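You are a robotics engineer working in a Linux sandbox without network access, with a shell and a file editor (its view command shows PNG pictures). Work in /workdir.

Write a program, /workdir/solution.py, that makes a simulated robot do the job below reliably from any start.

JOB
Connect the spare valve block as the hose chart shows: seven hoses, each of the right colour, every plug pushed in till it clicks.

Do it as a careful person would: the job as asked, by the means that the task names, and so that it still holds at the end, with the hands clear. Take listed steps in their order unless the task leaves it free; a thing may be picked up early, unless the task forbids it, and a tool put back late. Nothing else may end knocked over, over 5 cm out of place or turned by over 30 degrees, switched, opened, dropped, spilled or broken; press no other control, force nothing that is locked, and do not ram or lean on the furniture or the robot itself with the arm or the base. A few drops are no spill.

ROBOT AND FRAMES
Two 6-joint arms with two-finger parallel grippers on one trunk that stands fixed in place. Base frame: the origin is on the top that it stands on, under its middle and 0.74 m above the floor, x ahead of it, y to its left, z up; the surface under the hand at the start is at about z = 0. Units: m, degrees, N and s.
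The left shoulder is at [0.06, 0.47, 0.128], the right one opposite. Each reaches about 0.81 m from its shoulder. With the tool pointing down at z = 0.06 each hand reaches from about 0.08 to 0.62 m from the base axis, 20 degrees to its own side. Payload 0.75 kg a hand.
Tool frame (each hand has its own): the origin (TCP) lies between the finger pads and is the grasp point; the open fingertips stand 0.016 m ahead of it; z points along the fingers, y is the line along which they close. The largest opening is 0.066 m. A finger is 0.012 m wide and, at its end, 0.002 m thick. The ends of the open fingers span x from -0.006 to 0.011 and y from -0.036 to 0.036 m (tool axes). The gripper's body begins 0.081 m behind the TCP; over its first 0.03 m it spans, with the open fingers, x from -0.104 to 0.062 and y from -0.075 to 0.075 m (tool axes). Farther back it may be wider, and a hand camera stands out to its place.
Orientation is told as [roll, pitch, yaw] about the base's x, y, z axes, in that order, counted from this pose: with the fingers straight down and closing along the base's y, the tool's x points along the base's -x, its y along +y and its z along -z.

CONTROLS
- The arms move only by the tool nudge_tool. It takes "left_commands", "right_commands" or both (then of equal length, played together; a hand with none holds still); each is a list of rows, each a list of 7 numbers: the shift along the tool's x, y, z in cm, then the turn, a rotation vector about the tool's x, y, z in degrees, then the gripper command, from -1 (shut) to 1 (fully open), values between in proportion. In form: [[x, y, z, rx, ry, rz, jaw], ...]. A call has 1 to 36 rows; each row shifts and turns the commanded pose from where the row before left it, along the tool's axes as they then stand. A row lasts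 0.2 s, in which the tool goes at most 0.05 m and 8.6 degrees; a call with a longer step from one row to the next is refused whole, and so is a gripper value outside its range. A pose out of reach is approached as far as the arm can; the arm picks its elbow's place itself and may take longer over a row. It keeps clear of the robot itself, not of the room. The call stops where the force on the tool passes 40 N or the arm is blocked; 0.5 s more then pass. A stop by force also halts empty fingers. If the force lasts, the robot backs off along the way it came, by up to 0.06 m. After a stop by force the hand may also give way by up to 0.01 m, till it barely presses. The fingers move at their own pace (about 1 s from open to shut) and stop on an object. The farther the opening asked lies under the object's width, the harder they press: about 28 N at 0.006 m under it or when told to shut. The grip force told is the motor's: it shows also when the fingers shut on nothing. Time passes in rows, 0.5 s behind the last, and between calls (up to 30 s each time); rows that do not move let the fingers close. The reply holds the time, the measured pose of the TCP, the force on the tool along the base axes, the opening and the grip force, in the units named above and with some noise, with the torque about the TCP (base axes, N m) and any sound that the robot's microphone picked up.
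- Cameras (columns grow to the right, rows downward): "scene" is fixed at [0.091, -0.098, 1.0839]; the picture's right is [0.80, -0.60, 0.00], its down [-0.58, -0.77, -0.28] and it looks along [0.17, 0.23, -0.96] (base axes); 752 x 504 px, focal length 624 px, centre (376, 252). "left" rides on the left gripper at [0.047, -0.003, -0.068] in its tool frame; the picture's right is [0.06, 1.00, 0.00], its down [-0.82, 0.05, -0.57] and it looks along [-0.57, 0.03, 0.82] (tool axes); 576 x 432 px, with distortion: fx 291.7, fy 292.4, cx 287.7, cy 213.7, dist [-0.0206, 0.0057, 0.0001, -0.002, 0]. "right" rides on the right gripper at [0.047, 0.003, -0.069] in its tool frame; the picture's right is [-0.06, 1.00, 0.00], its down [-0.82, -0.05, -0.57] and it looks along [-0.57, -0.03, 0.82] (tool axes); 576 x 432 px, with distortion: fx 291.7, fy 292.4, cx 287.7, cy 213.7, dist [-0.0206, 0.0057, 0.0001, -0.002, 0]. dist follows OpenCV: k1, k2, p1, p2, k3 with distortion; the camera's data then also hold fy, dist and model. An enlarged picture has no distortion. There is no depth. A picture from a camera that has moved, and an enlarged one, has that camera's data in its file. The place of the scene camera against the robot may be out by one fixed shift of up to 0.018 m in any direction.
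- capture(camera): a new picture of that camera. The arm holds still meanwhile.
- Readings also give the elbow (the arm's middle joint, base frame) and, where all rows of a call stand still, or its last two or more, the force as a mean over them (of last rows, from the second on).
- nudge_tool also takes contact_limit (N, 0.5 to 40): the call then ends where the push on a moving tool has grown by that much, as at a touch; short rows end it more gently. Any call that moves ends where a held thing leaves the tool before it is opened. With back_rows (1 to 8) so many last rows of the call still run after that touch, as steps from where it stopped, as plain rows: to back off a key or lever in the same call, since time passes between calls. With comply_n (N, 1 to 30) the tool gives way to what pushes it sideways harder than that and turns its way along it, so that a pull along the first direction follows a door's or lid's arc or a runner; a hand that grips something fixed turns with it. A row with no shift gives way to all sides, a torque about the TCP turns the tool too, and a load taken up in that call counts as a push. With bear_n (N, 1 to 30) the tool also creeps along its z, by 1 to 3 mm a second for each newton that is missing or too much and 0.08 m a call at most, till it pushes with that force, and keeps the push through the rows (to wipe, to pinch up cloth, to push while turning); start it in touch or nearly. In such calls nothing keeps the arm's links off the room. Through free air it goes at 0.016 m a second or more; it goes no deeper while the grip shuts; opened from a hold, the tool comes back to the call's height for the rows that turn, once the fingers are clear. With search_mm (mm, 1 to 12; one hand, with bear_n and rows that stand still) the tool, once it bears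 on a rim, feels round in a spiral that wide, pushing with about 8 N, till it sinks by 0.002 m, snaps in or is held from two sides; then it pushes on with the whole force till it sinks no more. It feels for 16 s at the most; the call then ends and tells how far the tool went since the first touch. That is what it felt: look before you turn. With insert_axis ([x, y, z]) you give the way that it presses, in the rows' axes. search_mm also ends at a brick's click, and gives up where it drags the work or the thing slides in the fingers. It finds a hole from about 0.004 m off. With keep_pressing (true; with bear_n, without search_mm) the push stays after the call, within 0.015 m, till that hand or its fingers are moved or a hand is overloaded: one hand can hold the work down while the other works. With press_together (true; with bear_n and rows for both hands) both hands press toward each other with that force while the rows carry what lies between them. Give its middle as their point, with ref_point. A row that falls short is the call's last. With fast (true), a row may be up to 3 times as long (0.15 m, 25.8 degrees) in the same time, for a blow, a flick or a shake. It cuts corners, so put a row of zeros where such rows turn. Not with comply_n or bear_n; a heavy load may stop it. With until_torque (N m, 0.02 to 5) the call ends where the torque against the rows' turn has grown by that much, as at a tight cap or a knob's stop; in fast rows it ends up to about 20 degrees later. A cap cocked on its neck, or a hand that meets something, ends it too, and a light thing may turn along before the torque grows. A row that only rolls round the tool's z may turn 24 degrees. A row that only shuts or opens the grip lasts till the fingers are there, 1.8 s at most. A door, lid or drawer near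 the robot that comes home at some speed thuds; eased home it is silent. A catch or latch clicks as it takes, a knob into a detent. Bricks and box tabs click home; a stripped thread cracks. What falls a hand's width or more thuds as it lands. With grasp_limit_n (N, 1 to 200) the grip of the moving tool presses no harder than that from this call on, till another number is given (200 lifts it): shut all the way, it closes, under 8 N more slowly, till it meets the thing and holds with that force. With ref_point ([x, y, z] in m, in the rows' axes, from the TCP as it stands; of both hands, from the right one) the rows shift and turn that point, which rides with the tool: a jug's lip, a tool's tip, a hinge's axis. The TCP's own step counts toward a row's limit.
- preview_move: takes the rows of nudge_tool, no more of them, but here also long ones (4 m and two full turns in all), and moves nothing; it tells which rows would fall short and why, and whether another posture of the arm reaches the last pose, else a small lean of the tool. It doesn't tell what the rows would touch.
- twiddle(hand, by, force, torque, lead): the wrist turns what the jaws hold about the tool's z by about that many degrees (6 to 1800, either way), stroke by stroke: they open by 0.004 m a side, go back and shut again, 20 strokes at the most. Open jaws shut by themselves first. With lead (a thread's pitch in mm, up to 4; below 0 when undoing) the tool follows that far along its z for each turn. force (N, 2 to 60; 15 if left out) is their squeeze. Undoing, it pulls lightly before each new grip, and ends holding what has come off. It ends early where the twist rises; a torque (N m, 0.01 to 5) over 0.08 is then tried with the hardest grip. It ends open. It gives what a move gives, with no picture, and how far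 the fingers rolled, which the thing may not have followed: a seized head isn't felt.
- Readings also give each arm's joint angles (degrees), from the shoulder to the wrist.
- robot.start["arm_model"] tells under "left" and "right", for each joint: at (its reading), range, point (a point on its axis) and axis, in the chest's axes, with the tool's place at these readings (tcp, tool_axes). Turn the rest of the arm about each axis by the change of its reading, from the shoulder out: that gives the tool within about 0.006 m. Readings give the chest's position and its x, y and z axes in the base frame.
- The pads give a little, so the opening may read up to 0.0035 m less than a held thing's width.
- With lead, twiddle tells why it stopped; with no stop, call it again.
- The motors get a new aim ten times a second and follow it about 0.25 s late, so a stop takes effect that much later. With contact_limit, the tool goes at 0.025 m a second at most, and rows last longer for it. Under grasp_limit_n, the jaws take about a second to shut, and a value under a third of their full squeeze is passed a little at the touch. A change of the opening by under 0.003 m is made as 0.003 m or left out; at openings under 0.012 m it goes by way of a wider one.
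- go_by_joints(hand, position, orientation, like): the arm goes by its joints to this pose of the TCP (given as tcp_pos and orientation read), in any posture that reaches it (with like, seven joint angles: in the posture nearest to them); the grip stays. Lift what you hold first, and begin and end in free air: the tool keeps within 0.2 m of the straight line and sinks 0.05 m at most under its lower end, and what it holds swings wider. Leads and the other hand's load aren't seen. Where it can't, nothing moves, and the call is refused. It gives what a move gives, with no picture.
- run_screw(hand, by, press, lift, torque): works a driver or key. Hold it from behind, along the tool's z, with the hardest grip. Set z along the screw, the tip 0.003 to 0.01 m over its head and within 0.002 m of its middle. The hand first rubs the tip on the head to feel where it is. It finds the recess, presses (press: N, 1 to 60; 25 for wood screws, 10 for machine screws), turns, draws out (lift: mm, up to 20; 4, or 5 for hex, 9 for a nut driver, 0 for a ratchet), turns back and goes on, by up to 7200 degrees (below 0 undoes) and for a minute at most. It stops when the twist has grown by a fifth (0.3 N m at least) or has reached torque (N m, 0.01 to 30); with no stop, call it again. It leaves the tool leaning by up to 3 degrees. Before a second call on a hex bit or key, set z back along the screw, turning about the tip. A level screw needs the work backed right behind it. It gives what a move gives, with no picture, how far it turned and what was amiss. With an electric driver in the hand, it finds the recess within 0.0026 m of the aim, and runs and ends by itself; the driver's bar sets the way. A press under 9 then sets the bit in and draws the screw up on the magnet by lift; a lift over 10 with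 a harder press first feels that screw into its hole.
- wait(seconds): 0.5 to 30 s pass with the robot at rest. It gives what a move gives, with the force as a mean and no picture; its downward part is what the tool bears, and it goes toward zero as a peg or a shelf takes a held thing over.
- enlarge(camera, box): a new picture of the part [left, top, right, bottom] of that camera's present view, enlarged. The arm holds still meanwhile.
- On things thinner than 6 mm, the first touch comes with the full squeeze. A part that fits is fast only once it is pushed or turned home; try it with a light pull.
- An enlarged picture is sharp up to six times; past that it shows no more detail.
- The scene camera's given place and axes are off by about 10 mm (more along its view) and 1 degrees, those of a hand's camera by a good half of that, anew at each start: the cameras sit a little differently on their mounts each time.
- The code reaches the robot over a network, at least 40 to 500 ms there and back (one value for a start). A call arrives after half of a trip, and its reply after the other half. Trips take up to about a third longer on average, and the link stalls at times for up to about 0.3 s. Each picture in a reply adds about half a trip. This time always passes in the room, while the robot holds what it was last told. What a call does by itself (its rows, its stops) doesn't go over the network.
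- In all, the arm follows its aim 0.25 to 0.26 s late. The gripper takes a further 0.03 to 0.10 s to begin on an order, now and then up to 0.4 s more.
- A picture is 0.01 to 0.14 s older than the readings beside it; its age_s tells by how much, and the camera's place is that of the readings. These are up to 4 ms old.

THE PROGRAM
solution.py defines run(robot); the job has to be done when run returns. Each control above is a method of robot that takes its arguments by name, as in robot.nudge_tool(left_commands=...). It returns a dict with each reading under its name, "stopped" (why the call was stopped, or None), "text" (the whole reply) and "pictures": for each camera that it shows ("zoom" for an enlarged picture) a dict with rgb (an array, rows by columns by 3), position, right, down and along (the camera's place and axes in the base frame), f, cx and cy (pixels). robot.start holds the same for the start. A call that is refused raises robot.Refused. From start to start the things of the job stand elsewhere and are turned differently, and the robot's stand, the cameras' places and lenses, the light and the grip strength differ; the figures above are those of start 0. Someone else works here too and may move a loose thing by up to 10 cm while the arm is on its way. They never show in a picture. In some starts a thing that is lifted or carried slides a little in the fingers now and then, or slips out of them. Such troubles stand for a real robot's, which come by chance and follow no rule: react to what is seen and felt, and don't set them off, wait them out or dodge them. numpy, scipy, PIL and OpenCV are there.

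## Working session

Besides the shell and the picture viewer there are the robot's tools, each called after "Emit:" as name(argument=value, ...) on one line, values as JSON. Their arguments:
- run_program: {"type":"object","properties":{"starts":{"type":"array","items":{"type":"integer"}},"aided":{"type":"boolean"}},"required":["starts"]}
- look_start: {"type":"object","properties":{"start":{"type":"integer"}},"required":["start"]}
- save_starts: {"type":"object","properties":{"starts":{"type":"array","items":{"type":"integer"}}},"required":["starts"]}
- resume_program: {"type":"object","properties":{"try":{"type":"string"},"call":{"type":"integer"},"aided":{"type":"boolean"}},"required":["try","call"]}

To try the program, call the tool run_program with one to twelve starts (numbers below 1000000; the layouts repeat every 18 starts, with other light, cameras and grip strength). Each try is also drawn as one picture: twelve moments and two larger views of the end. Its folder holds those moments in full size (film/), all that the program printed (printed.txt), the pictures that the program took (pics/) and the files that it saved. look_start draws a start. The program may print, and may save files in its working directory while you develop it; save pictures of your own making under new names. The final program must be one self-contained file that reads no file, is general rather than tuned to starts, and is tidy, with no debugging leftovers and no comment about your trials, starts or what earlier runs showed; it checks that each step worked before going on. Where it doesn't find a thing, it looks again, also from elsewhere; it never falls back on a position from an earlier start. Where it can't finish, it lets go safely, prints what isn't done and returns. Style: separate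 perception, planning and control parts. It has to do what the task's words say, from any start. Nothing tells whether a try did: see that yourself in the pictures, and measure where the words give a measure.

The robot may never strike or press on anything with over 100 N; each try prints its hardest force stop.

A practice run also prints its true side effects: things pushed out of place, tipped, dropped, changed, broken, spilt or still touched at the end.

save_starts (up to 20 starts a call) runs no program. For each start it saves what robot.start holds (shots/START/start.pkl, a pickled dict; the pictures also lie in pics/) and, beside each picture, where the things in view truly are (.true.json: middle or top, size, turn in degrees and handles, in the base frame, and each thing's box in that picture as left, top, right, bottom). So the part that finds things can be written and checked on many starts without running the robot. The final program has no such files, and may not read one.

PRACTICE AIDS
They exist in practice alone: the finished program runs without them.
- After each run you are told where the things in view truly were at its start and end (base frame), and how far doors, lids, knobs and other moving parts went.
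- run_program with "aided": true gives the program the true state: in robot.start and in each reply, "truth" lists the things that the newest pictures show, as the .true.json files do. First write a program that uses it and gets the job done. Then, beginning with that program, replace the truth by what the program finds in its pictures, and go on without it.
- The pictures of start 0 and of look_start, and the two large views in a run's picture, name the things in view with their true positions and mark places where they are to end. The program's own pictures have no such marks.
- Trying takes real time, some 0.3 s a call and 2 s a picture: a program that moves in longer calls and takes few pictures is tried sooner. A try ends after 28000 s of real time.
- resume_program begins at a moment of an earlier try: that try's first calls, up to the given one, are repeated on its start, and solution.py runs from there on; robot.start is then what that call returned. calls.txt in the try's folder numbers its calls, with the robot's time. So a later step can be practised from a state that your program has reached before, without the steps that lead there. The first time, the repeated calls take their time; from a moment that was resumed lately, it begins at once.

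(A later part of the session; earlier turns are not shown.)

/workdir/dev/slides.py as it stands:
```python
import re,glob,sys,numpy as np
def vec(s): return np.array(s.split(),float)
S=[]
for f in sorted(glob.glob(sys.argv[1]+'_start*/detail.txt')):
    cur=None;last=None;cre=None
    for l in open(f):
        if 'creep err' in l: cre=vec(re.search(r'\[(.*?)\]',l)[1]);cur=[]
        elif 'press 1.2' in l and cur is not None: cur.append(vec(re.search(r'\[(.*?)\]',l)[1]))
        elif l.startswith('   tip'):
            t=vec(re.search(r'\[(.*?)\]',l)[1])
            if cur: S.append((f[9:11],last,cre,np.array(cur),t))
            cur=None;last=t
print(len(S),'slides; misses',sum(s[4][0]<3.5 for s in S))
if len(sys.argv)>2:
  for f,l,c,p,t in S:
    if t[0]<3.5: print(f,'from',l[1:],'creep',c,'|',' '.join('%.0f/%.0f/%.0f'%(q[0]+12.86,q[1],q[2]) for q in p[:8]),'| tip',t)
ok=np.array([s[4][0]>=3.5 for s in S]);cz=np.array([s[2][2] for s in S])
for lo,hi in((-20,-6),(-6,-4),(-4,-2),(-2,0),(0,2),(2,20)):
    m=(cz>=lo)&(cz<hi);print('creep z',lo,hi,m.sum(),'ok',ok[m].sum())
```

```bash
cd /workdir; wc -l src/*; ls; ls runs | tail -30; cd runs; python ../dev/slides.py 047 2>&1 | tail -30
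```

```text
    7 src/0_head.txt
   84 src/a_geometry.py
  100 src/b_view.py
  141 src/c_block.py
  104 src/d_plugs.py
  170 src/e_fit.py
  157 src/f_trace.py
   78 src/g_chart.py
  108 src/k_plan.py
   83 src/m_kin.py
  228 src/n_arm.py
  281 src/p_hand.py
  225 src/r_job.py
 1766 total
build.py
dev
final_039.py
pics
runs
shots
solution.py
src
src_031
src_032
src_038b
start0
v
040_start51
041_start51
042_start51
043_start51
044_start51
045_start52
046_start52
046_start54
046_start55
046_start56
046_start57
046_start58
046_start59
046_start60
046_start61
046_start62
046_start63
046_start64
047_start53
047_start54
047_start55
047_start56
047_start57
047_start58
047_start59
047_start60
047_start61
047_start62
047_start63
047_start64
146 slides; misses 0
creep z -20 -6 1 ok 1
creep z -6 -4 3 ok 3
creep z -4 -2 10 ok 10
creep z -2 0 77 ok 77
creep z 0 2 54 ok 54
creep z 2 20 1 ok 1
```

```bash
cd /workdir; cat src/r_job.py
```

```text
# ----------------------------------------------------------------------------
# The job
# ----------------------------------------------------------------------------

# Places to survey the table from, in groups; a later group is used only if the earlier ones leave no good choice.
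HOSE_VIEWS = ([(0.25, 0.16), (0.26, 0.29)], [(0.27, 0.42)], [(0.2, 0.23), (0.4, 0.24), (0.4, 0.37)],
              [(0.3, 0.53), (0.26, 0.03)])
TAIL_VIEWS = ([(0.23, 0.12), (0.23, 0.23)], [(0.28, 0.34), (0.28, 0.01), (0.32, 0.17)])
ATTEMPTS = 5


class Job:
    """The order of the work, and what is known of the ports: which plugs are home and which only started."""

    def __init__(self, robot):
        self.robot = robot
        self.hands = [Hand(robot, "left"), Hand(robot, "right")]
        self.active = self.hands[0]
        self.chart = {}
        self.home, self.started = set(), {}
        self.last_seen, self.misses, self.route = {}, [], []

    @property
    def filled(self):
        return self.home | set(self.started)

    def use(self, hand):
        """Make this the working hand, with the other one out of its way."""
        if hand is not self.active:
            self.active.park()
            self.active = hand
        if hand.block is None:
            hand.calibrate()

    def hand_for(self, lower):
        return self.hands[int(PORTS[lower][1] + PORTS[self.chart[lower][0]][1] < 0)]

    def prepare(self):
        """Calibrate both hands while the block is bare, and read the chart with whichever camera can."""
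        for hand in self.hands[::-1]:
            try:
                self.use(hand)
                self.chart = self.chart or next(filter(None, map(read_chart, hand.chart_views())), {})
            except Setback as setback:
                print(f"preparing the {hand.side} hand: {setback}")
        if not self.chart:
            self.active.park()
            self.chart = read_chart(View(self.robot.capture(camera="scene")["pictures"]["scene"])) or {}

    def look_for(self, hand, views, choose):
        """Survey the table, from more places if need be, till a choice can be made among its plugs."""
        survey = Survey(hand.block, self.filled)
        roots = {port: colour for port, (upper, colour) in self.chart.items()
                 if port in self.filled and upper not in self.filled}
        for places in views:
            for place in places:
                hand.survey(survey, *place)
            tails, free = sort_plugs(survey, roots, self.last_seen)
            self.last_seen.update({port: apply(inverse(hand.block), plug.centre) for port, plug in tails.items()})
            cost, plug = min(choose(survey, tails, free), key=lambda option: option[0], default=(np.inf, None))
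            if cost < (np.inf if places is views[-1] else 1.2 + 0.6 * views.index(places)):
                return plug
        raise Setback("no plug was found that the hand can take")

    def best_grip(self, hand, frame, route):
        """Cost and lean of the best grip on a plug that lets the arm go along its route; no lean if there is none."""
        above = hand.chain.within_reach(viewing_pose(frame))
        options = [(DOUBTFUL if clearance(above, hand.block, self.filled) > 0.006 else np.inf, None)]
        for rank, lean in enumerate(LEANS):
            tool = frame @ grip_pose(lean)
            room = min(clearance(pose(height * UP) @ tool, hand.block, self.filled) for height in (0.0, 0.045))
            carried = hand.along(route(frame), inverse(grip_pose(lean)))
            if room > 0.006 and np.isfinite(hand.ease(above, tool, *carried)):
                options.append((0.1 * rank + 2 * ramp(room, 0.025, 0.006), lean))
        return min(options, key=lambda option: option[0])

    def lean_for(self, hand, frame, route):
        lean = self.best_grip(hand, frame, route)[1]
        if lean is None:
            raise Setback("the hand has no room to take hold")
        return lean

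    def misses_at(self, plug):
        return sum(np.linalg.norm(place - plug.centre) < 0.02 for place in self.misses)

    def grip_cost(self, hand, target, route):
        """How hard a plug or a place on a hose is to take. A plug may turn out to have room when seen closely."""
        cost, lean = self.best_grip(hand, target.frame, route)
        return np.inf if lean is None and isinstance(target, Drag) else cost + 1.2 * self.misses_at(target)

    def fetch_hose(self, hand, port):
        """Take a free hose of the port's colour by one plug, and lay it out before the port."""
        ports = [name for name in self.chart if self.hand_for(name) is hand]
        mouth, tail = hand.mouth(port), tail_places(hand.block, ports, hand.sign)[port]
        colour = self.chart[port][1]

        def route(frame):
            return laying_route(frame, mouth, tail, hand)

        def plugs(survey, _, free):
            return [(self.grip_cost(hand, plug, route) + hose_cost(survey, plug, course, hand.sign), plug)
                    for plug, course in free if plug.colour == colour]

        def plugs_or_drags(survey, tails, free):
            options = plugs(survey, tails, free)
            if any(cost < LAST_RESORT for cost, _ in options):
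                return options
            drags = [Drag(survey, course, steps, about, hand.sign) for plug, course in free if plug.colour == colour
                     for steps in (3, 6, 12, 20) for about in (0, 180)]
            return options + [(drag.cost + self.grip_cost(hand, drag, drag.route), drag) for drag in drags]
        choice = self.look_for(hand, HOSE_VIEWS, plugs_or_drags)
        if isinstance(choice, Drag):
            self.drag(hand, choice)
            choice = self.look_for(hand, HOSE_VIEWS, plugs)
        self.take(hand, choice, route)
        self.route = rising_route(mouth)

    def drag(self, hand, drag):
        """Shift a hose whose plugs cannot be gripped where they lie."""
        self.misses.append(drag.centre)
        lean = self.lean_for(hand, drag.frame, drag.route)
        hand.travel(pose(0.045 * UP) @ drag.frame @ grip_pose(lean))
        hand.pick(drag.frame, lean, widths=HOSE_WIDTHS)
        self.route = [drag.frame] + drag.route(drag.frame)
        hand.go(*hand.along(self.route[1:], hand.held), still=1, shift=0.015)
        hand.let_go()

    def fetch_tail(self, hand, lower):
        """Take the loose end of the hose in a lower port, and bring it round to its upper port."""
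        root, mouth = seated_frame(hand.block, lower), hand.mouth(self.chart[lower][0])

        def route(frame):
            return looping_route(frame, root, mouth, hand)

        def choose(_, tails, __):
            return [(self.grip_cost(hand, tails[lower], route), tails[lower])] if lower in tails else []
        self.take(hand, self.look_for(hand, TAIL_VIEWS, choose), route)

    def take(self, hand, plug, route):
        """Pick a plug up and carry it along its route."""
        missed = self.misses_at(plug)
        self.misses.append(plug.centre)
        frame, crowding = hand.sight(plug, self.filled)
        lean = self.lean_for(hand, frame, route)
        frame = hand.locate(frame, lean)
        hand.pick(frame, lean, narrow=(crowding > 0.3) != (missed % 2 == 1))
        self.misses.pop()
        self.route = [pose(0.005 * UP) @ frame] + route(frame)
        hand.carry(*hand.along(self.route[1:], hand.held), still=1)

    def connect(self, lower, port):
        """One attempt to get a plug of the hose that belongs to a lower port home in one of its two ports."""
        hand = self.hand_for(lower)
        try:
            self.use(hand)
            if port in self.started:
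                hand.return_to(self.started[port][0])
            else:
                (self.fetch_hose if port == lower else self.fetch_tail)(hand, lower)
                self.started[port] = hand.start_plug(hand.rolled(hand.mouth(port)))
            hand.push_home(*self.started[port])
            self.home.add(port)
            hand.confirm(self.started.pop(port)[0])
            hand.let_go()
        except Setback as setback:
            print(f"port {port}: {setback}")
            if isinstance(setback, FellOut):
                self.started.pop(port, None)
                self.home.discard(port)
            self.recover()

    def recover(self):
        """Take what the working hand still holds back to the start of its route, let go and lift the hand clear."""
        hand = self.active
        try:
            hand.relax()
            if hand.holding:
                plug = hand.tool @ hand.held
                nearest = np.argmin([np.linalg.norm(frame[:3, 3] - plug[:3, 3]) for frame in self.route])
                drawn = pose(-0.03 * plug[:3, 0] * (nearest > 0)) @ hand.tool
                hand.go(drawn, *hand.along(self.route[nearest::-1], hand.held), still=1, shift=0.03)
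        except Setback as setback:
            print(f"putting a plug down: {setback}")
        try:
            hand.let_go()
        except Setback as setback:
            print(f"lifting the hand: {setback}")

    def work(self):
        """Fill the lower row, then the upper one, each hand from the middle of the block outward."""
        lowers = sorted(self.chart, key=lambda name: (-self.hand_for(name).sign, abs(PORTS[name][1])))
        uppers = sorted(lowers, key=lambda name: (self.hand_for(name).sign, abs(PORTS[self.chart[name][0]][1])))
        steps = 2 * [(lower, lower) for lower in lowers] + 2 * [(lower, self.chart[lower][0]) for lower in uppers]
        for lower, port in 2 * steps:
            for _ in range(ATTEMPTS):
                if port not in self.home and (port == lower or lower in self.home):
                    self.connect(lower, port)

    def finish(self):
        """Withdraw the working hand and tell what is left undone."""
        for _ in range(2):
            try:
                self.active.park()
                break
            except Setback as setback:
                print(f"withdrawing the hand: {setback}")
                self.recover()
        if not self.chart:
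            print("Not done: the hose chart could not be read, so no hose is connected.")
        elif self.home != set(PORTS):
            print("Not done: no plug is home in port " + ", ".join(sorted(set(PORTS) - self.home)) + ".")
        else:
            hoses = [f"{lower}-{upper} {colour}" for lower, (upper, colour) in self.chart.items()]
            print("Done: " + ", ".join(hoses) + ".")


def run(robot):
    job = Job(robot)
    try:
        job.prepare()
        job.work()
    except (Setback, robot.Refused, ValueError, cv2.error) as error:
        print(f"The work had to stop: {error}")
        job.recover()
    job.finish()
```

```bash
cd /workdir; cat src/f_trace.py src/k_plan.py
```

```text
# ----------------------------------------------------------------------------
# Perception: following hoses across several pictures
# ----------------------------------------------------------------------------

PLUG_TO_PLUG = HOSE_LENGTH - 2 * COLLAR_END
SEATED_PLUG = box_corners((-0.03, 0.0), (-0.009, 0.009), (-0.009, 0.009))
TRACE_STEPS = 30
UNSEEN = 0.45
KINK_SIZE = 0.055


def solids(filled):
    """The corners, in the block's frame, of its parts and of the plugs in these ports."""
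    return BLOCK_PARTS + [SEATED_PLUG + PORTS[port] for port in filled]


class Survey:
    """Several pictures of the table, with the plugs that they show outside the filled ports."""

    def __init__(self, block, filled):
        self.block, self.views, self.plugs = block, [], []
        self.solids = solids(filled)

    def add(self, view, reach=0.33):
        for part in self.solids:
            view.hide(apply(inverse(view.camera) @ self.block, part))
        view.materials = materials(view)
        self.views.append(view)
        found = detect_plugs(view, view.camera[:3, 3] + 0.08 * unit(view.camera[:3, 2] * [1, 1, 0]), reach)
        merged = []
        for plug in sorted(self.plugs + found, key=lambda p: -p.score):
            offsets = [apply(inverse(other.frame), plug.centre) for other in merged]
            if not any(np.linalg.norm(offset / [0.024, 0.012, 1]) < 1 for offset in offsets):
                merged.append(plug)
        self.plugs = merged

    def ridge(self, points, across, colour):
        """How much a hose of this colour seems to pass through each point, by the views that see it."""
        probes = points + np.array([0, -0.008, 0.008])[:, None, None] * across
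        total, weights, best = 0.0, 0.0, 0.0
        for view in self.views:
            values, seen = view.sample(apply(inverse(view.camera), probes), view.materials)
            values, seen = values[..., COLOURS.index(colour)], seen.all(0)
            ridge = np.maximum(values[0] - 0.35 * values[1:].sum(0), 0) * seen
            weight = seen / np.linalg.norm(points - view.camera[:3, 3], axis=1) ** 4
            total, weights, best = total + ridge * weight, weights + weight, np.maximum(best, ridge)
        return np.where(weights > 0, (best + total / np.maximum(weights, 1e-9)) / 2, UNSEEN)

    def crowding(self, frame):
        """How much lies where the fingers have to go to take a plug in this pose, from 0 to 1."""
        grid = plane_grid(np.array([-0.004, 0.0, -0.003]), *np.eye(3)[:2], 0.008, 0.018, 0.002)
        points = apply(frame, grid[abs(grid[:, 0, 1]) > 0.013])
        amounts = []
        for view in self.views:
            values, seen = view.sample(apply(inverse(view.camera), points), view.materials)
            if seen.all():
                amounts.append(np.minimum(1.0, values[..., :3].max(-1) + 0.5 * values[..., 3]).mean(1).max())
        return float(min(amounts, default=0.5))

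    def trace(self, frame, colour, beam=600):
        """Likely courses of the hose that leaves a plug in this pose: their points, last headings and scores."""
        step, turns = HOSE_LENGTH / TRACE_STEPS, np.radians([-30, -18, -9, 0, 9, 18, 30])
        paths = apply(frame, [[[COLLAR_END, 0, 0]]])
        headings, scores = np.radians([heading(-frame[:3, 0])]), np.zeros(1)
        for k in range(TRACE_STEPS):
            parents = np.repeat(np.arange(len(scores)), len(turns))
            bends = np.tile(turns, len(scores))
            headings = headings[parents] + bends
            along = np.c_[np.cos(headings), np.sin(headings), np.zeros(len(headings))]
            points = paths[parents, -1] + step * along
            points[:, 2] = HOSE_RADIUS + (frame[2, 3] - HOSE_RADIUS) * (1 + np.cos(np.pi * min(1, k * step / 0.15))) / 2
            scores = scores[parents] + self.ridge(points, np.cross(UP, along), colour) - 2.5 * bends ** 2
            order = np.argsort(-scores)
            cells = np.c_[points[order, :2] / 0.003, headings[order] / 0.3].round().astype(int) @ [1000003, 1009, 1]
            keep = order[np.sort(np.unique(cells, return_index=True)[1])[:beam]]
            paths = np.concatenate([paths[parents[keep]], points[keep, None]], 1)
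            headings, scores = headings[keep], scores[keep]
        return paths, np.degrees(headings), scores / TRACE_STEPS


def link(courses, plug):
    """The best of these courses that ends in the plug's collar, and its score."""
    paths, headings, scores = courses
    miss = apply(inverse(plug.frame), paths[:, -1]) - [COLLAR_END, 0, 0]
    penalty = (miss[:, 0] / 0.05) ** 2 + (miss[:, 1] / 0.025) ** 2 + (wrap(headings - plug.yaw) / 120) ** 2
    best = np.argmax(scores - penalty)
    return paths[best], float((scores - penalty)[best])


def seated_frame(block, port):
    return block @ pose(PORTS[port] - [HEX_HALF, 0, 0])


def hose_pairs(survey, plugs, courses, roots, last_seen):
    """(score, port or plug, plug) for every two ends that may belong to one hose; plugs are told by their index."""
    pairs = []
    for port, colour in roots.items():
        from_port = survey.trace(seated_frame(survey.block, port), colour)
        for i, plug in enumerate(plugs):
            if plug.colour == colour:
                moved = np.linalg.norm(apply(inverse(survey.block), plug.centre) - last_seen.get(port, np.inf))
                known = np.exp(-(moved / 0.025) ** 2)
                pairs.append((link(from_port, plug)[1] + 0.3 * known + plug.score - 0.8, port, i))
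    for i, j in itertools.combinations(range(len(plugs)), 2):
        if plugs[i].colour == plugs[j].colour:
            both = (link(courses[i], plugs[j])[1] + link(courses[j], plugs[i])[1]) / 2
            pairs.append((both + min(plugs[i].score, plugs[j].score) - 0.8, i, j))
    return [pair for pair in pairs if pair[0] > 0.4]


def tails_by_elimination(block, roots, singles):
    """Match left-over plugs to the ports whose hoses are too kinked to follow, where that leaves no doubt."""
    pairs = []
    for (port, colour), (i, (plug, course)) in itertools.product(roots.items(), enumerate(singles)):
        collar = apply(seated_frame(block, port), [COLLAR_END, 0, 0])
        gap = np.linalg.norm((course - collar)[:, :2], axis=1).min()
        if plug.colour == colour and gap < KINK_SIZE:
            pairs.append((1 - (gap / KINK_SIZE) ** 2, port, i))
    chosen = {port: i for _, port, i in best_matching(pairs)}
    return {port: singles[i][0] for port, i in chosen.items()
            if all(other in chosen and j in chosen.values() for _, other, j in pairs if other == port or j == i)}


def sort_plugs(survey, roots, last_seen):
    """Tell the loose ends of the hoses in the ports `roots` (port: colour) from the ends of free hoses.

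    Returns the loose ends by port, and the free ends, each with the course of its hose.
    """
    plugs = [plug for plug in survey.plugs if plug.score > 0.6]
    courses = [survey.trace(plug.frame, plug.colour) for plug in plugs]
    partners = {}
    for _, a, b in best_matching(hose_pairs(survey, plugs, courses, roots, last_seen)):
        partners[a], partners[b] = b, a
    tails = {port: plugs[partners[port]] for port in roots if port in partners}
    unmatched = {port: colour for port, colour in roots.items() if port not in tails}
    free, singles = [], []
    for i, (plug, (paths, _, scores)) in enumerate(zip(plugs, courses)):
        if i in partners and partners[i] not in roots:
            free.append((plug, link(courses[i], plugs[partners[i]])[0]))
        elif i not in partners and plug.score > 0.72 and plug.score + scores.max() > 1.3:
            spans = [np.linalg.norm(plug.centre - seated_frame(survey.block, port)[:3, 3])
                     for port, colour in unmatched.items() if colour == plug.colour]
            tied = min(spans, default=np.inf) < PLUG_TO_PLUG + 0.02
            (singles if tied else free).append((plug, paths[np.argmax(scores)]))
    return tails | tails_by_elimination(survey.block, unmatched, singles), free


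def best_matching(pairs):
    """Of (score, a, b), the set with the highest total in which nothing occurs twice."""
    if not pairs:
        return []
    ends = list({end for pair in pairs for end in pair[1:]})
    uses = np.array([[end in pair[1:] for pair in pairs] for end in ends], float)
    chosen = milp([-pair[0] for pair in pairs], integrality=1, bounds=(0, 1), constraints=(uses, 0, 1)).x
    return [pair for pair, used in zip(pairs, chosen) if used > 0.5]


# ----------------------------------------------------------------------------
# Planning
# ----------------------------------------------------------------------------

LEANS = (22.0, 14.0, 30.0)
HANG_HEIGHT, HANG_REACH = 0.26, 0.12
POST_RADIUS, POST_ROOM = 0.05, 0.13
DRAG_LENGTH = 0.06
DOUBTFUL, LAST_RESORT = 2.4, 3.6  # costs of a choice
GRIPPER_POINTS = np.vstack([
    box_corners((-0.002, 0.007), (-0.015, 0.015), [0.016]),
    box_corners((-0.014, 0.014), (-0.03, 0.03), [-0.025]),
    box_corners((-0.03, 0.03), np.linspace(-0.075, 0.075, 5), (-0.078, -0.11)),
    box_corners((0.035, 0.062), (-0.025, 0.0, 0.025), (-0.068, -0.11)),
    box_corners((-0.06, -0.12), (-0.03, 0.0, 0.03), (-0.1, -0.145))])


def grip_pose(lean):
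    """The tool in the frame of the plug that it holds: fingers on the hexagon's rear half, just off the table."""
    height = 0.005 * np.cos(np.radians(lean)) + 0.0074 * np.sin(np.radians(lean)) - 0.0066
    return pose([-0.004, 0.0, height], euler(0, -lean, 0) @ TOOL_DOWN) @ pose([0, 0, -0.011])


def viewing_pose(plug):
    return pose(0.11 * UP) @ plug @ grip_pose(0.0)


def clearance(tool, block, filled):
    """The gripper's distance from the block and its plugs, the boards behind it and the robot's post."""
    points = apply(tool, GRIPPER_POINTS)
    local = apply(inverse(block), points)
    gaps = [np.linalg.norm(local - np.clip(local, part.min(0), part.max(0)), axis=1) for part in solids(filled)]
    gaps.append(np.maximum(0.115 - local[:, 0], local[:, 2] - 0.24))
    gaps.append(np.hypot(points[:, 0], points[:, 1]) - np.where(points[:, 2] < 0.1, POST_RADIUS, 0.03))
    return float(np.min(gaps))


def tail_places(block, ports, sign):
    """Where the loose ends of hoses plugged into these ports are to lie: fanned out, clear of the post."""
    places, last = {}, None
    for port in sorted(ports, key=lambda name: PORTS[name][1] * sign):
        root = apply(block, PORTS[port] - [HEX_HALF, 0, 0])
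        for angle in np.arange(5.0, 60.0):
            place = root + (PLUG_TO_PLUG - 0.01) * direction(180 - angle * sign)
            clear = np.hypot(*place[:2]) > POST_ROOM and place[1] * sign > 0.04
            if clear and (last is None or (place[1] - last[1]) * sign > 0.045):
                break
        places[port] = last = place * [1, 1, 0]
    return places


def laying_route(start, mouth, tail, arm):
    """Plug poses that lift a hose till it hangs, turn it about its loose end, set that down and draw it to a port."""
    forward = unit((mouth[:3, 3] - tail) * [1, 1, 0])
    first, last = arm.unwound(start), heading(forward)
    ground, back = start[:3, 3] * [1, 1, 0], -direction(first)
    top = ground + back * (0.14 if back[0] < 0 and ground[0] > mouth[0, 3] else 0.03) + HANG_HEIGHT * UP
    end = np.minimum(top + HANG_REACH * back, [mouth[0, 3] - 0.05, np.inf, 0.0])
    route = [level(ground + (top - ground) * [0.2, 0.2, 0.45], first), level(top, first)]
    for part in np.linspace(0, 1, 5):
        yaw = first + (last - first) * part
        route.append(level(end + (tail - end) * part + HANG_REACH * direction(yaw) + HANG_HEIGHT * UP, yaw))
    return route + [level(tail + 0.125 * forward + 0.21 * UP, last), level(tail + 0.2 * forward + 0.12 * UP, last)]


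def rising_route(mouth):
    """Plug poses from the table up to a place before a lower port."""
    return [level(apply(mouth, [-0.11, 0, 0]) * [1, 1, 0] + height * UP, 0.0) for height in (0.012, 0.05)]


def looping_route(start, root, mouth, arm):
    """Plug poses that bring a hose's loose end up and round to an upper port, with slack all the way."""
    first = arm.unwound(start)
    anchor = apply(root, [-0.03, 0, 0])
    aside = [0, -0.015 * arm.sign, 0]
    turning = np.array([anchor[0] - 0.13, (anchor[1] + start[1, 3]) / 2, anchor[2] + 0.09])
    if abs(first) < 60 or start[0, 3] > turning[0]:
        return [level(np.r_[start[:2, 3], 0.13], first), level(apply(mouth, [-0.1, 0, 0.03]), 0.0)]
    return [level(start[:3, 3] + (anchor - start[:3, 3]) * [0.2, 0.2, 0] + 0.06 * UP, first * 0.92),
            level(turning, first * 0.62), level(apply(mouth, np.add([-0.16, 0, 0.035], aside)), first * 0.33),
            level(apply(mouth, [-0.1, 0, 0.025]), first * 0.08)]


class Drag:
    """A way to free the nearer plug of a hose: take the hose so many steps behind it and draw it into the open."""

    def __init__(self, survey, course, steps, about, sign):
        course = course if course[0, 0] < course[-1, 0] else course[::-1]
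        self.centre = np.r_[course[steps, :2], PLUG_HEIGHT - 0.001]
        self.frame = level(self.centre, heading(course[steps - 2] - course[steps + 2]) + about)
        self.cost = LAST_RESORT + 1.5 * survey.crowding(self.frame) + 0.04 * steps
        plug = level(np.r_[course[0, :2], PLUG_HEIGHT], heading(course[0] - course[2])) @ pose([-COLLAR_END, 0, 0])
        lane = np.array([0.2, survey.block[1, 3] + 0.18 * sign, 0.0])

        def cost(shift):
            return survey.crowding(pose(shift) @ plug) + 4 * np.linalg.norm(plug[:3, 3] + shift - lane)
        self.shift = min((DRAG_LENGTH * direction(angle) for angle in range(0, 360, 30)), key=cost)

    def route(self, start):
        return [pose(shift) @ start for shift in (0.025 * UP, 0.025 * UP + self.shift, 0.003 * UP + self.shift)]


def hose_cost(survey, plug, course, sign):
    """How unwelcome a free hose's end is: better near, in the open and of the hose that is most in the way."""
    return (1.5 * ramp(survey.crowding(plug.frame), 0.2, 0.7) + 0.8 * ramp(plug.centre[0] - course[-1, 0], -0.1, 0.1)
            + 3.0 * max(0.0, (course[:, 1] * sign).min() - 0.1) + 2.0 * (0.95 - plug.score))
```

```bash
cd /workdir; cat src/p_hand.py
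```

```text
# ----------------------------------------------------------------------------
# Control: what one hand does with a plug
# ----------------------------------------------------------------------------

TRAVEL_HEIGHT = 0.17
PICK_GAP, NARROW_GAP, RELEASE_GAP, HOSE_GAP = 0.027, 0.0215, 0.026, 0.0068
PLUG_WIDTHS, HOSE_WIDTHS = (0.0125, 0.0175), (0.002, 0.0085)
STARTED_DEPTH, HOME_DEPTH, FULL_DEPTH = 0.0035, 0.0127, 0.0135
PUSH_POSE = pose([-0.015, 0, -0.003]) @ grip_pose(18.0)
SHOVES = (20.0, 26.0, 32.0, 32.0)

# Tool position, roll, pitch and yaw for the left hand: in the base frame for the search, else in the block's.
SEARCH_VIEWS = (([0.24, 0.10, 0.16], 0, -50, -22), ([0.22, 0.03, 0.14], 0, -45, 0), ([0.22, -0.02, 0.14], -10, -30, 0),
                ([0.2, 0.15, 0.2], 0, -35, -35), ([0.2, 0.08, 0.2], 0, -60, -10), ([0.2, 0.2, 0.2], 0, -55, 0))
BLOCK_VIEWS = (([-0.14, 0.15, 0.09], 0, -20, -40), ([-0.11, 0.06, 0.14], 0, -8, 0), ([-0.09, 0.03, 0.08], -20, -35, 0),
               ([-0.12, 0.05, 0.06], 10, -40, 20), ([-0.14, 0.04, 0.1], 0, -45, -5))
CHART_VIEWS = (([-0.07, 0.08, 0.26], 0, -57, -12), ([-0.11, 0.02, 0.27], 0, -57, 0), ([-0.1, 0.17, 0.25], 0, -60, -25))


def camera_pose(position, roll, pitch, yaw, sign):
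    """A tool pose given for the left hand, mirrored for the right one."""
    return pose(np.multiply(position, [1, sign, 1]), euler(roll * sign, pitch, yaw * sign) @ TOOL_DOWN)


def at_depth(mouth, depth):
    """The frame of a plug whose tip is so deep in a port."""
    return mouth @ pose([depth - STEM_TIP, 0, 0])


def depth_in(mouth, plug):
    return apply(inverse(mouth) @ plug, [STEM_TIP, 0, 0])[0]


class FellOut(Setback):
    """A plug that had been started in a port is no longer in it."""


class Hand(Arm):
    """An arm that knows where the block is (`block`) and how a plug sits in its fingers (`held`)."""

    def __init__(self, robot, side):
        super().__init__(robot, side)
        self.block = None
        self.held = None

    @property
    def holding(self):
        return self.held is not None and self.gap > HOSE_WIDTHS[0]

    @property
    def holding_plug(self):
        return self.holding and self.gap > HOSE_WIDTHS[1]

    def overhead(self, tool):
        return self.chain.within_reach(pose(max(0.0, TRAVEL_HEIGHT - tool[2, 3]) * UP) @ tool)

    def travel(self, target, still=2):
        """Go to a pose by way of a height that clears the block, through the middle of the arm's range if need be."""
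        up, over = self.overhead(self.tool), self.overhead(target)
        try:
            self.go(up, over, target, still=still)
        except OutOfReach:
            self.go(up, camera_pose([0.28, 0.25, 0.22], 0, 0, -60, self.sign), over, target, still=still)

    def park(self):
        self.travel(camera_pose([0.2, 0.42, 0.3], 0, 0, -20, self.sign), still=0)

    def calibrate(self):
        """Find the block, then learn the arm's errors from several views of it."""
        calibration = Calibration(self)
        for position, *angles in SEARCH_VIEWS:
            target = camera_pose(position, *angles, self.sign)
            if not calibration.sightings and np.isfinite(self.ease(target)):
                self.go(target, still=2)
                calibration.add(self.look())
        if not calibration.sightings:
            raise Setback("the valve block was not found")
        for position, *angles in BLOCK_VIEWS:
            targets = (calibration.block @ camera_pose(np.add(position, [0, aside, 0]), *angles, self.sign)
                       for aside in np.arange(0, 0.11, 0.02))
            target = next((target for target in targets if self.ease(target) > 0), None)
            if target is not None and len(calibration.sightings) < 5:
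                self.go(target, still=2)
                calibration.add(self.look())
        if len(calibration.sightings) < 3:
            raise Setback("too few views of the valve block")
        self.block = calibration.block

    def ease(self, *waypoints):
        """Degrees by which the elbow stays more bent than 40 at the last waypoint; very low if out of reach."""
        try:
            return np.degrees(self.solve(waypoints, 0.06, 20.0)[-1][ELBOW]) - 40.0
        except OutOfReach:
            return -np.inf

    def mouth(self, port):
        return self.block @ pose(PORTS[port])

    def survey(self, survey, place, aside):
        """Add a view of the strip of table whose outer edge lies this far to the hand's side of the block's middle."""
        self.jaw = 1.0
        aside += self.block[1, 3] * self.sign - 0.045
        self.travel(self.chain.within_reach(camera_pose([place, aside, 0.25], 0, 0, -90, self.sign)))
        survey.add(self.look())

    def chart_views(self):
        for position, *angles in CHART_VIEWS:
            target = self.block @ camera_pose(position, *angles, self.sign)
            if self.ease(target) > -20:
                self.travel(target)
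                yield self.look()

    def sight(self, plug, filled):
        """Look at a plug again from above, as it may be moved or raised. Returns its frame and how crowded it lies."""
        self.travel(self.chain.within_reach(viewing_pose(plug.frame)))
        near = Survey(self.block, filled)
        near.add(self.look(), 0.2)
        offsets = [np.linalg.norm(p.centre - plug.centre) + 0.0004 * abs(wrap(p.yaw - plug.yaw))
                   if p.colour == plug.colour and p.score > 0.6 else np.inf for p in near.plugs]
        if min(offsets, default=np.inf) > 0.03:
            raise Setback("the plug is no longer where it was seen")
        plug = near.plugs[int(np.argmin(offsets))]
        return fit_loose_plug(self.zoom(plug.centre, 0.04), plug.frame), near.crowding(plug.frame)

    def locate(self, frame, lean):
        """Look at a plug from just above the grip. Returns its exact frame."""
        self.jaw = jaw_for(PICK_GAP)
        self.go(pose(0.045 * UP) @ frame @ grip_pose(lean), still=2)
        view = self.zoom(frame[:3, 3], 0.035)
        fitted, quality = fit_plug(view, inverse(view.camera) @ frame, LYING_SPREAD)
        if quality < GOOD_FIT:
            raise Setback("the plug's outline was not found")
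        frame = unrolled(view.camera @ fitted)
        if frame[2, 3] < PLUG_HEIGHT + 0.003:
            return level(np.r_[frame[:2, 3], max(frame[2, 3], PLUG_HEIGHT)], heading(frame[:3, 0]))
        return frame

    def pick(self, frame, lean, narrow=False, widths=PLUG_WIDTHS):
        """Lower the fingers on both sides of a plug or hose, and close them on it."""
        target = frame @ grip_pose(lean)
        self.jaw = jaw_for(NARROW_GAP if narrow else PICK_GAP)
        self.go(pose(0.025 * UP) @ target, still=3, shift=0.01)
        stopped = self.creep([pose(height * UP) @ target for height in (0.017, 0.012, 0.004, 0.0005, 0.0005)])
        if stopped or np.linalg.norm(difference(self.tool, target)[:3]) > 0.006:
            raise Setback("the fingers did not get down to their place")
        self.grip(0.0)
        self.send([], still=1)
        if not widths[0] < self.gap < widths[1]:
            raise Setback(f"the fingers closed to an unexpected {self.gap * 1000:.1f} mm")
        self.held = inverse(grip_pose(lean))

    def along(self, route, held):
        """The tool poses that take a plug, held in this way, along a route as nearly as the arm can."""
        return [self.chain.within_reach(frame @ inverse(held)) for frame in route]

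    def carry(self, *tools, still=0, shift=0.03):
        self.go(*tools, still=still, shift=shift)
        if not self.holding_plug:
            raise Setback("the plug has left the fingers")

    def examine(self, mouth, guess, spread):
        """A close picture of a plug at a port. Returns the port's frame and the plug's as they are seen."""
        view = self.zoom(apply(guess, [0.012, 0, 0]), 0.033)
        port = inverse(view.camera) @ unrolled(mouth)
        if self.held is None and port_is_empty(view, port):
            raise FellOut("the plug is not in the port")
        fitted, quality = fit_plug(view, inverse(view.camera) @ guess, spread, max(0.0, depth_in(mouth, guess)))
        if quality < GOOD_FIT:
            raise Setback("the plug's outline was not found at the port")
        ring = fit_ring(view, port)
        if ring is not None:
            mouth = pose((view.camera @ ring)[:3, 3], mouth[:3, :3])
        return mouth, unrolled(view.camera @ fitted, guess[:3, 2])

    def rolled(self, mouth):
        """A port's frame with the least roll about its axis that leaves the arm bent enough to push."""
        mouths = [mouth @ level([0, 0, 0], 0, -roll * self.sign) for roll in range(0, 26, 5)]
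        eases = [self.ease(m @ pose([-0.06, 0, 0.06]) @ inverse(self.held), m @ inverse(self.held)) for m in mouths]
        return mouths[np.argmax(np.minimum(eases, 8.0))]

    def start_plug(self, mouth):
        """Line the held plug up with a port and slide its stem in. Returns the port's frame and the depth."""
        self.clicked = False
        for height in (0.0, 0.0007, -0.0007, 0.0):
            self.carry(at_depth(mouth, -0.035) @ inverse(self.held), shift=0.015)
            for _ in range(3):
                self.carry(at_depth(mouth, -0.018) @ inverse(self.held), still=2, shift=0.012)
                before = self.held
                mouth, _ = self.check_hold(mouth)
                if np.linalg.norm(difference(self.held, before)[3:]) < np.radians(8):
                    break
            self.slide_in(mouth @ pose(height * UP))
            if self.clicked:
                return mouth, FULL_DEPTH
            mouth, plug = self.check_hold(mouth)
            off_axis = np.linalg.norm(apply(inverse(mouth) @ plug, [HEX_HALF, 0, 0])[1:])
            if depth_in(mouth, plug) > STARTED_DEPTH and off_axis < 0.0025:
                return mouth, depth_in(mouth, plug)
        raise Setback("the plug did not enter the port")

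    def check_hold(self, mouth):
        """Measure how the plug sits in the fingers. Returns the port's frame and the plug's."""
        if not self.holding_plug:
            raise Setback("the plug has left the fingers")
        mouth, plug = self.examine(mouth, self.tool @ self.held, HELD_SPREAD)
        self.held = inverse(self.tool) @ plug
        return mouth, plug

    def slide_in(self, mouth):
        """Push the stem gently into the port, as far as the seal."""
        depths = (-0.013, -0.009, -0.006, -0.0035, -0.0015)
        stopped = self.creep([at_depth(mouth, depth) @ inverse(self.held) for depth in depths])
        for step in range(0 if stopped else 14):
            stopped = self.press(mouth, apply(self.held, [0.012, 0, 0]), 1.2, 0.001)
            depth = depth_in(mouth, self.tool @ self.held)
            if stopped or depth > 0.0065 or np.linalg.norm(self.force) > 33 or (step > 8 and depth < 0.002):
                break
        self.relax()

    def return_to(self, mouth):
        """Bring the empty hand back behind a plug that has been started in a port."""
        self.grip(RELEASE_GAP)
        self.travel(at_depth(mouth, -0.002) @ PUSH_POSE)
        self.clicked = False

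    def inspect(self, mouth, depth):
        """Let go of a plug that is about so deep in a port and look at it. Returns the port's frame and the plug's."""
        self.held = None
        self.grip(RELEASE_GAP)
        self.go(at_depth(mouth, depth - 0.009) @ PUSH_POSE, still=1, shift=0.01)
        return self.examine(mouth, at_depth(mouth, depth), PORT_SPREAD)

    def push_collar(self, mouth, plug, shove):
        """Take the hose loosely behind a plug's collar and push on the collar, ever harder, till there is a click."""
        collar = apply(plug, [COLLAR_END, 0, 0])
        contact = pose(collar, mouth[:3, :3]) @ pose([-COLLAR_END, 0, 0]) @ PUSH_POSE
        self.creep([pose(-0.005 * mouth[:3, 0]) @ contact])
        self.grip(HOSE_GAP)
        self.creep([pose(-back * mouth[:3, 0]) @ contact for back in (0.002, 0.0)])
        point = apply(inverse(self.tool), collar) * [1, 0, 1]
        for step in range(10):
            blocked = self.press(mouth, point, 3.5, 0.0) and not self.lost_hold
            if blocked or self.clicked or (step > 1 and np.linalg.norm(self.force) > 26):
                break
        if not blocked and not self.clicked:
            self.press(mouth, point, shove, 0.003)
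        self.relax()

    def push_home(self, mouth, depth):
        """Push a started plug in till it clicks, or till it is seen at its full depth after several pushes."""
        for pushes, shove in enumerate(SHOVES):
            if self.clicked:
                return
            mouth, plug = self.inspect(mouth, depth)
            depth = depth_in(mouth, plug)
            if depth > HOME_DEPTH and pushes > 1:
                return
            self.push_collar(mouth, plug, shove)
        if not self.clicked:
            raise Setback("the plug did not click home")

    def confirm(self, mouth):
        """Check that a plug that has clicked is all the way in, and push it on if it is not."""
        mouth, plug = self.inspect(mouth, FULL_DEPTH)
        for shove in (5.0, SHOVES[0]):
            if depth_in(mouth, plug) <= HOME_DEPTH:
                self.clicked = False
                self.push_collar(mouth, plug, shove)
                mouth, plug = self.inspect(mouth, FULL_DEPTH)
        if depth_in(mouth, plug) <= HOME_DEPTH:
            raise Setback("the plug has clicked and goes no deeper, but it is not seen at its full depth")

    def let_go(self):
        """Open the fingers a little and draw them out of whatever lies around them."""
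        self.held = None
        self.grip(max(RELEASE_GAP, self.gap))
        tool = self.tool
        drawn = pose(-0.025 * unit(tool[:3, 2] * [0, 1, 1])) @ tool
        self.go(drawn, self.chain.within_reach(pose(0.07 * UP) @ tool), shift=0.02)
```

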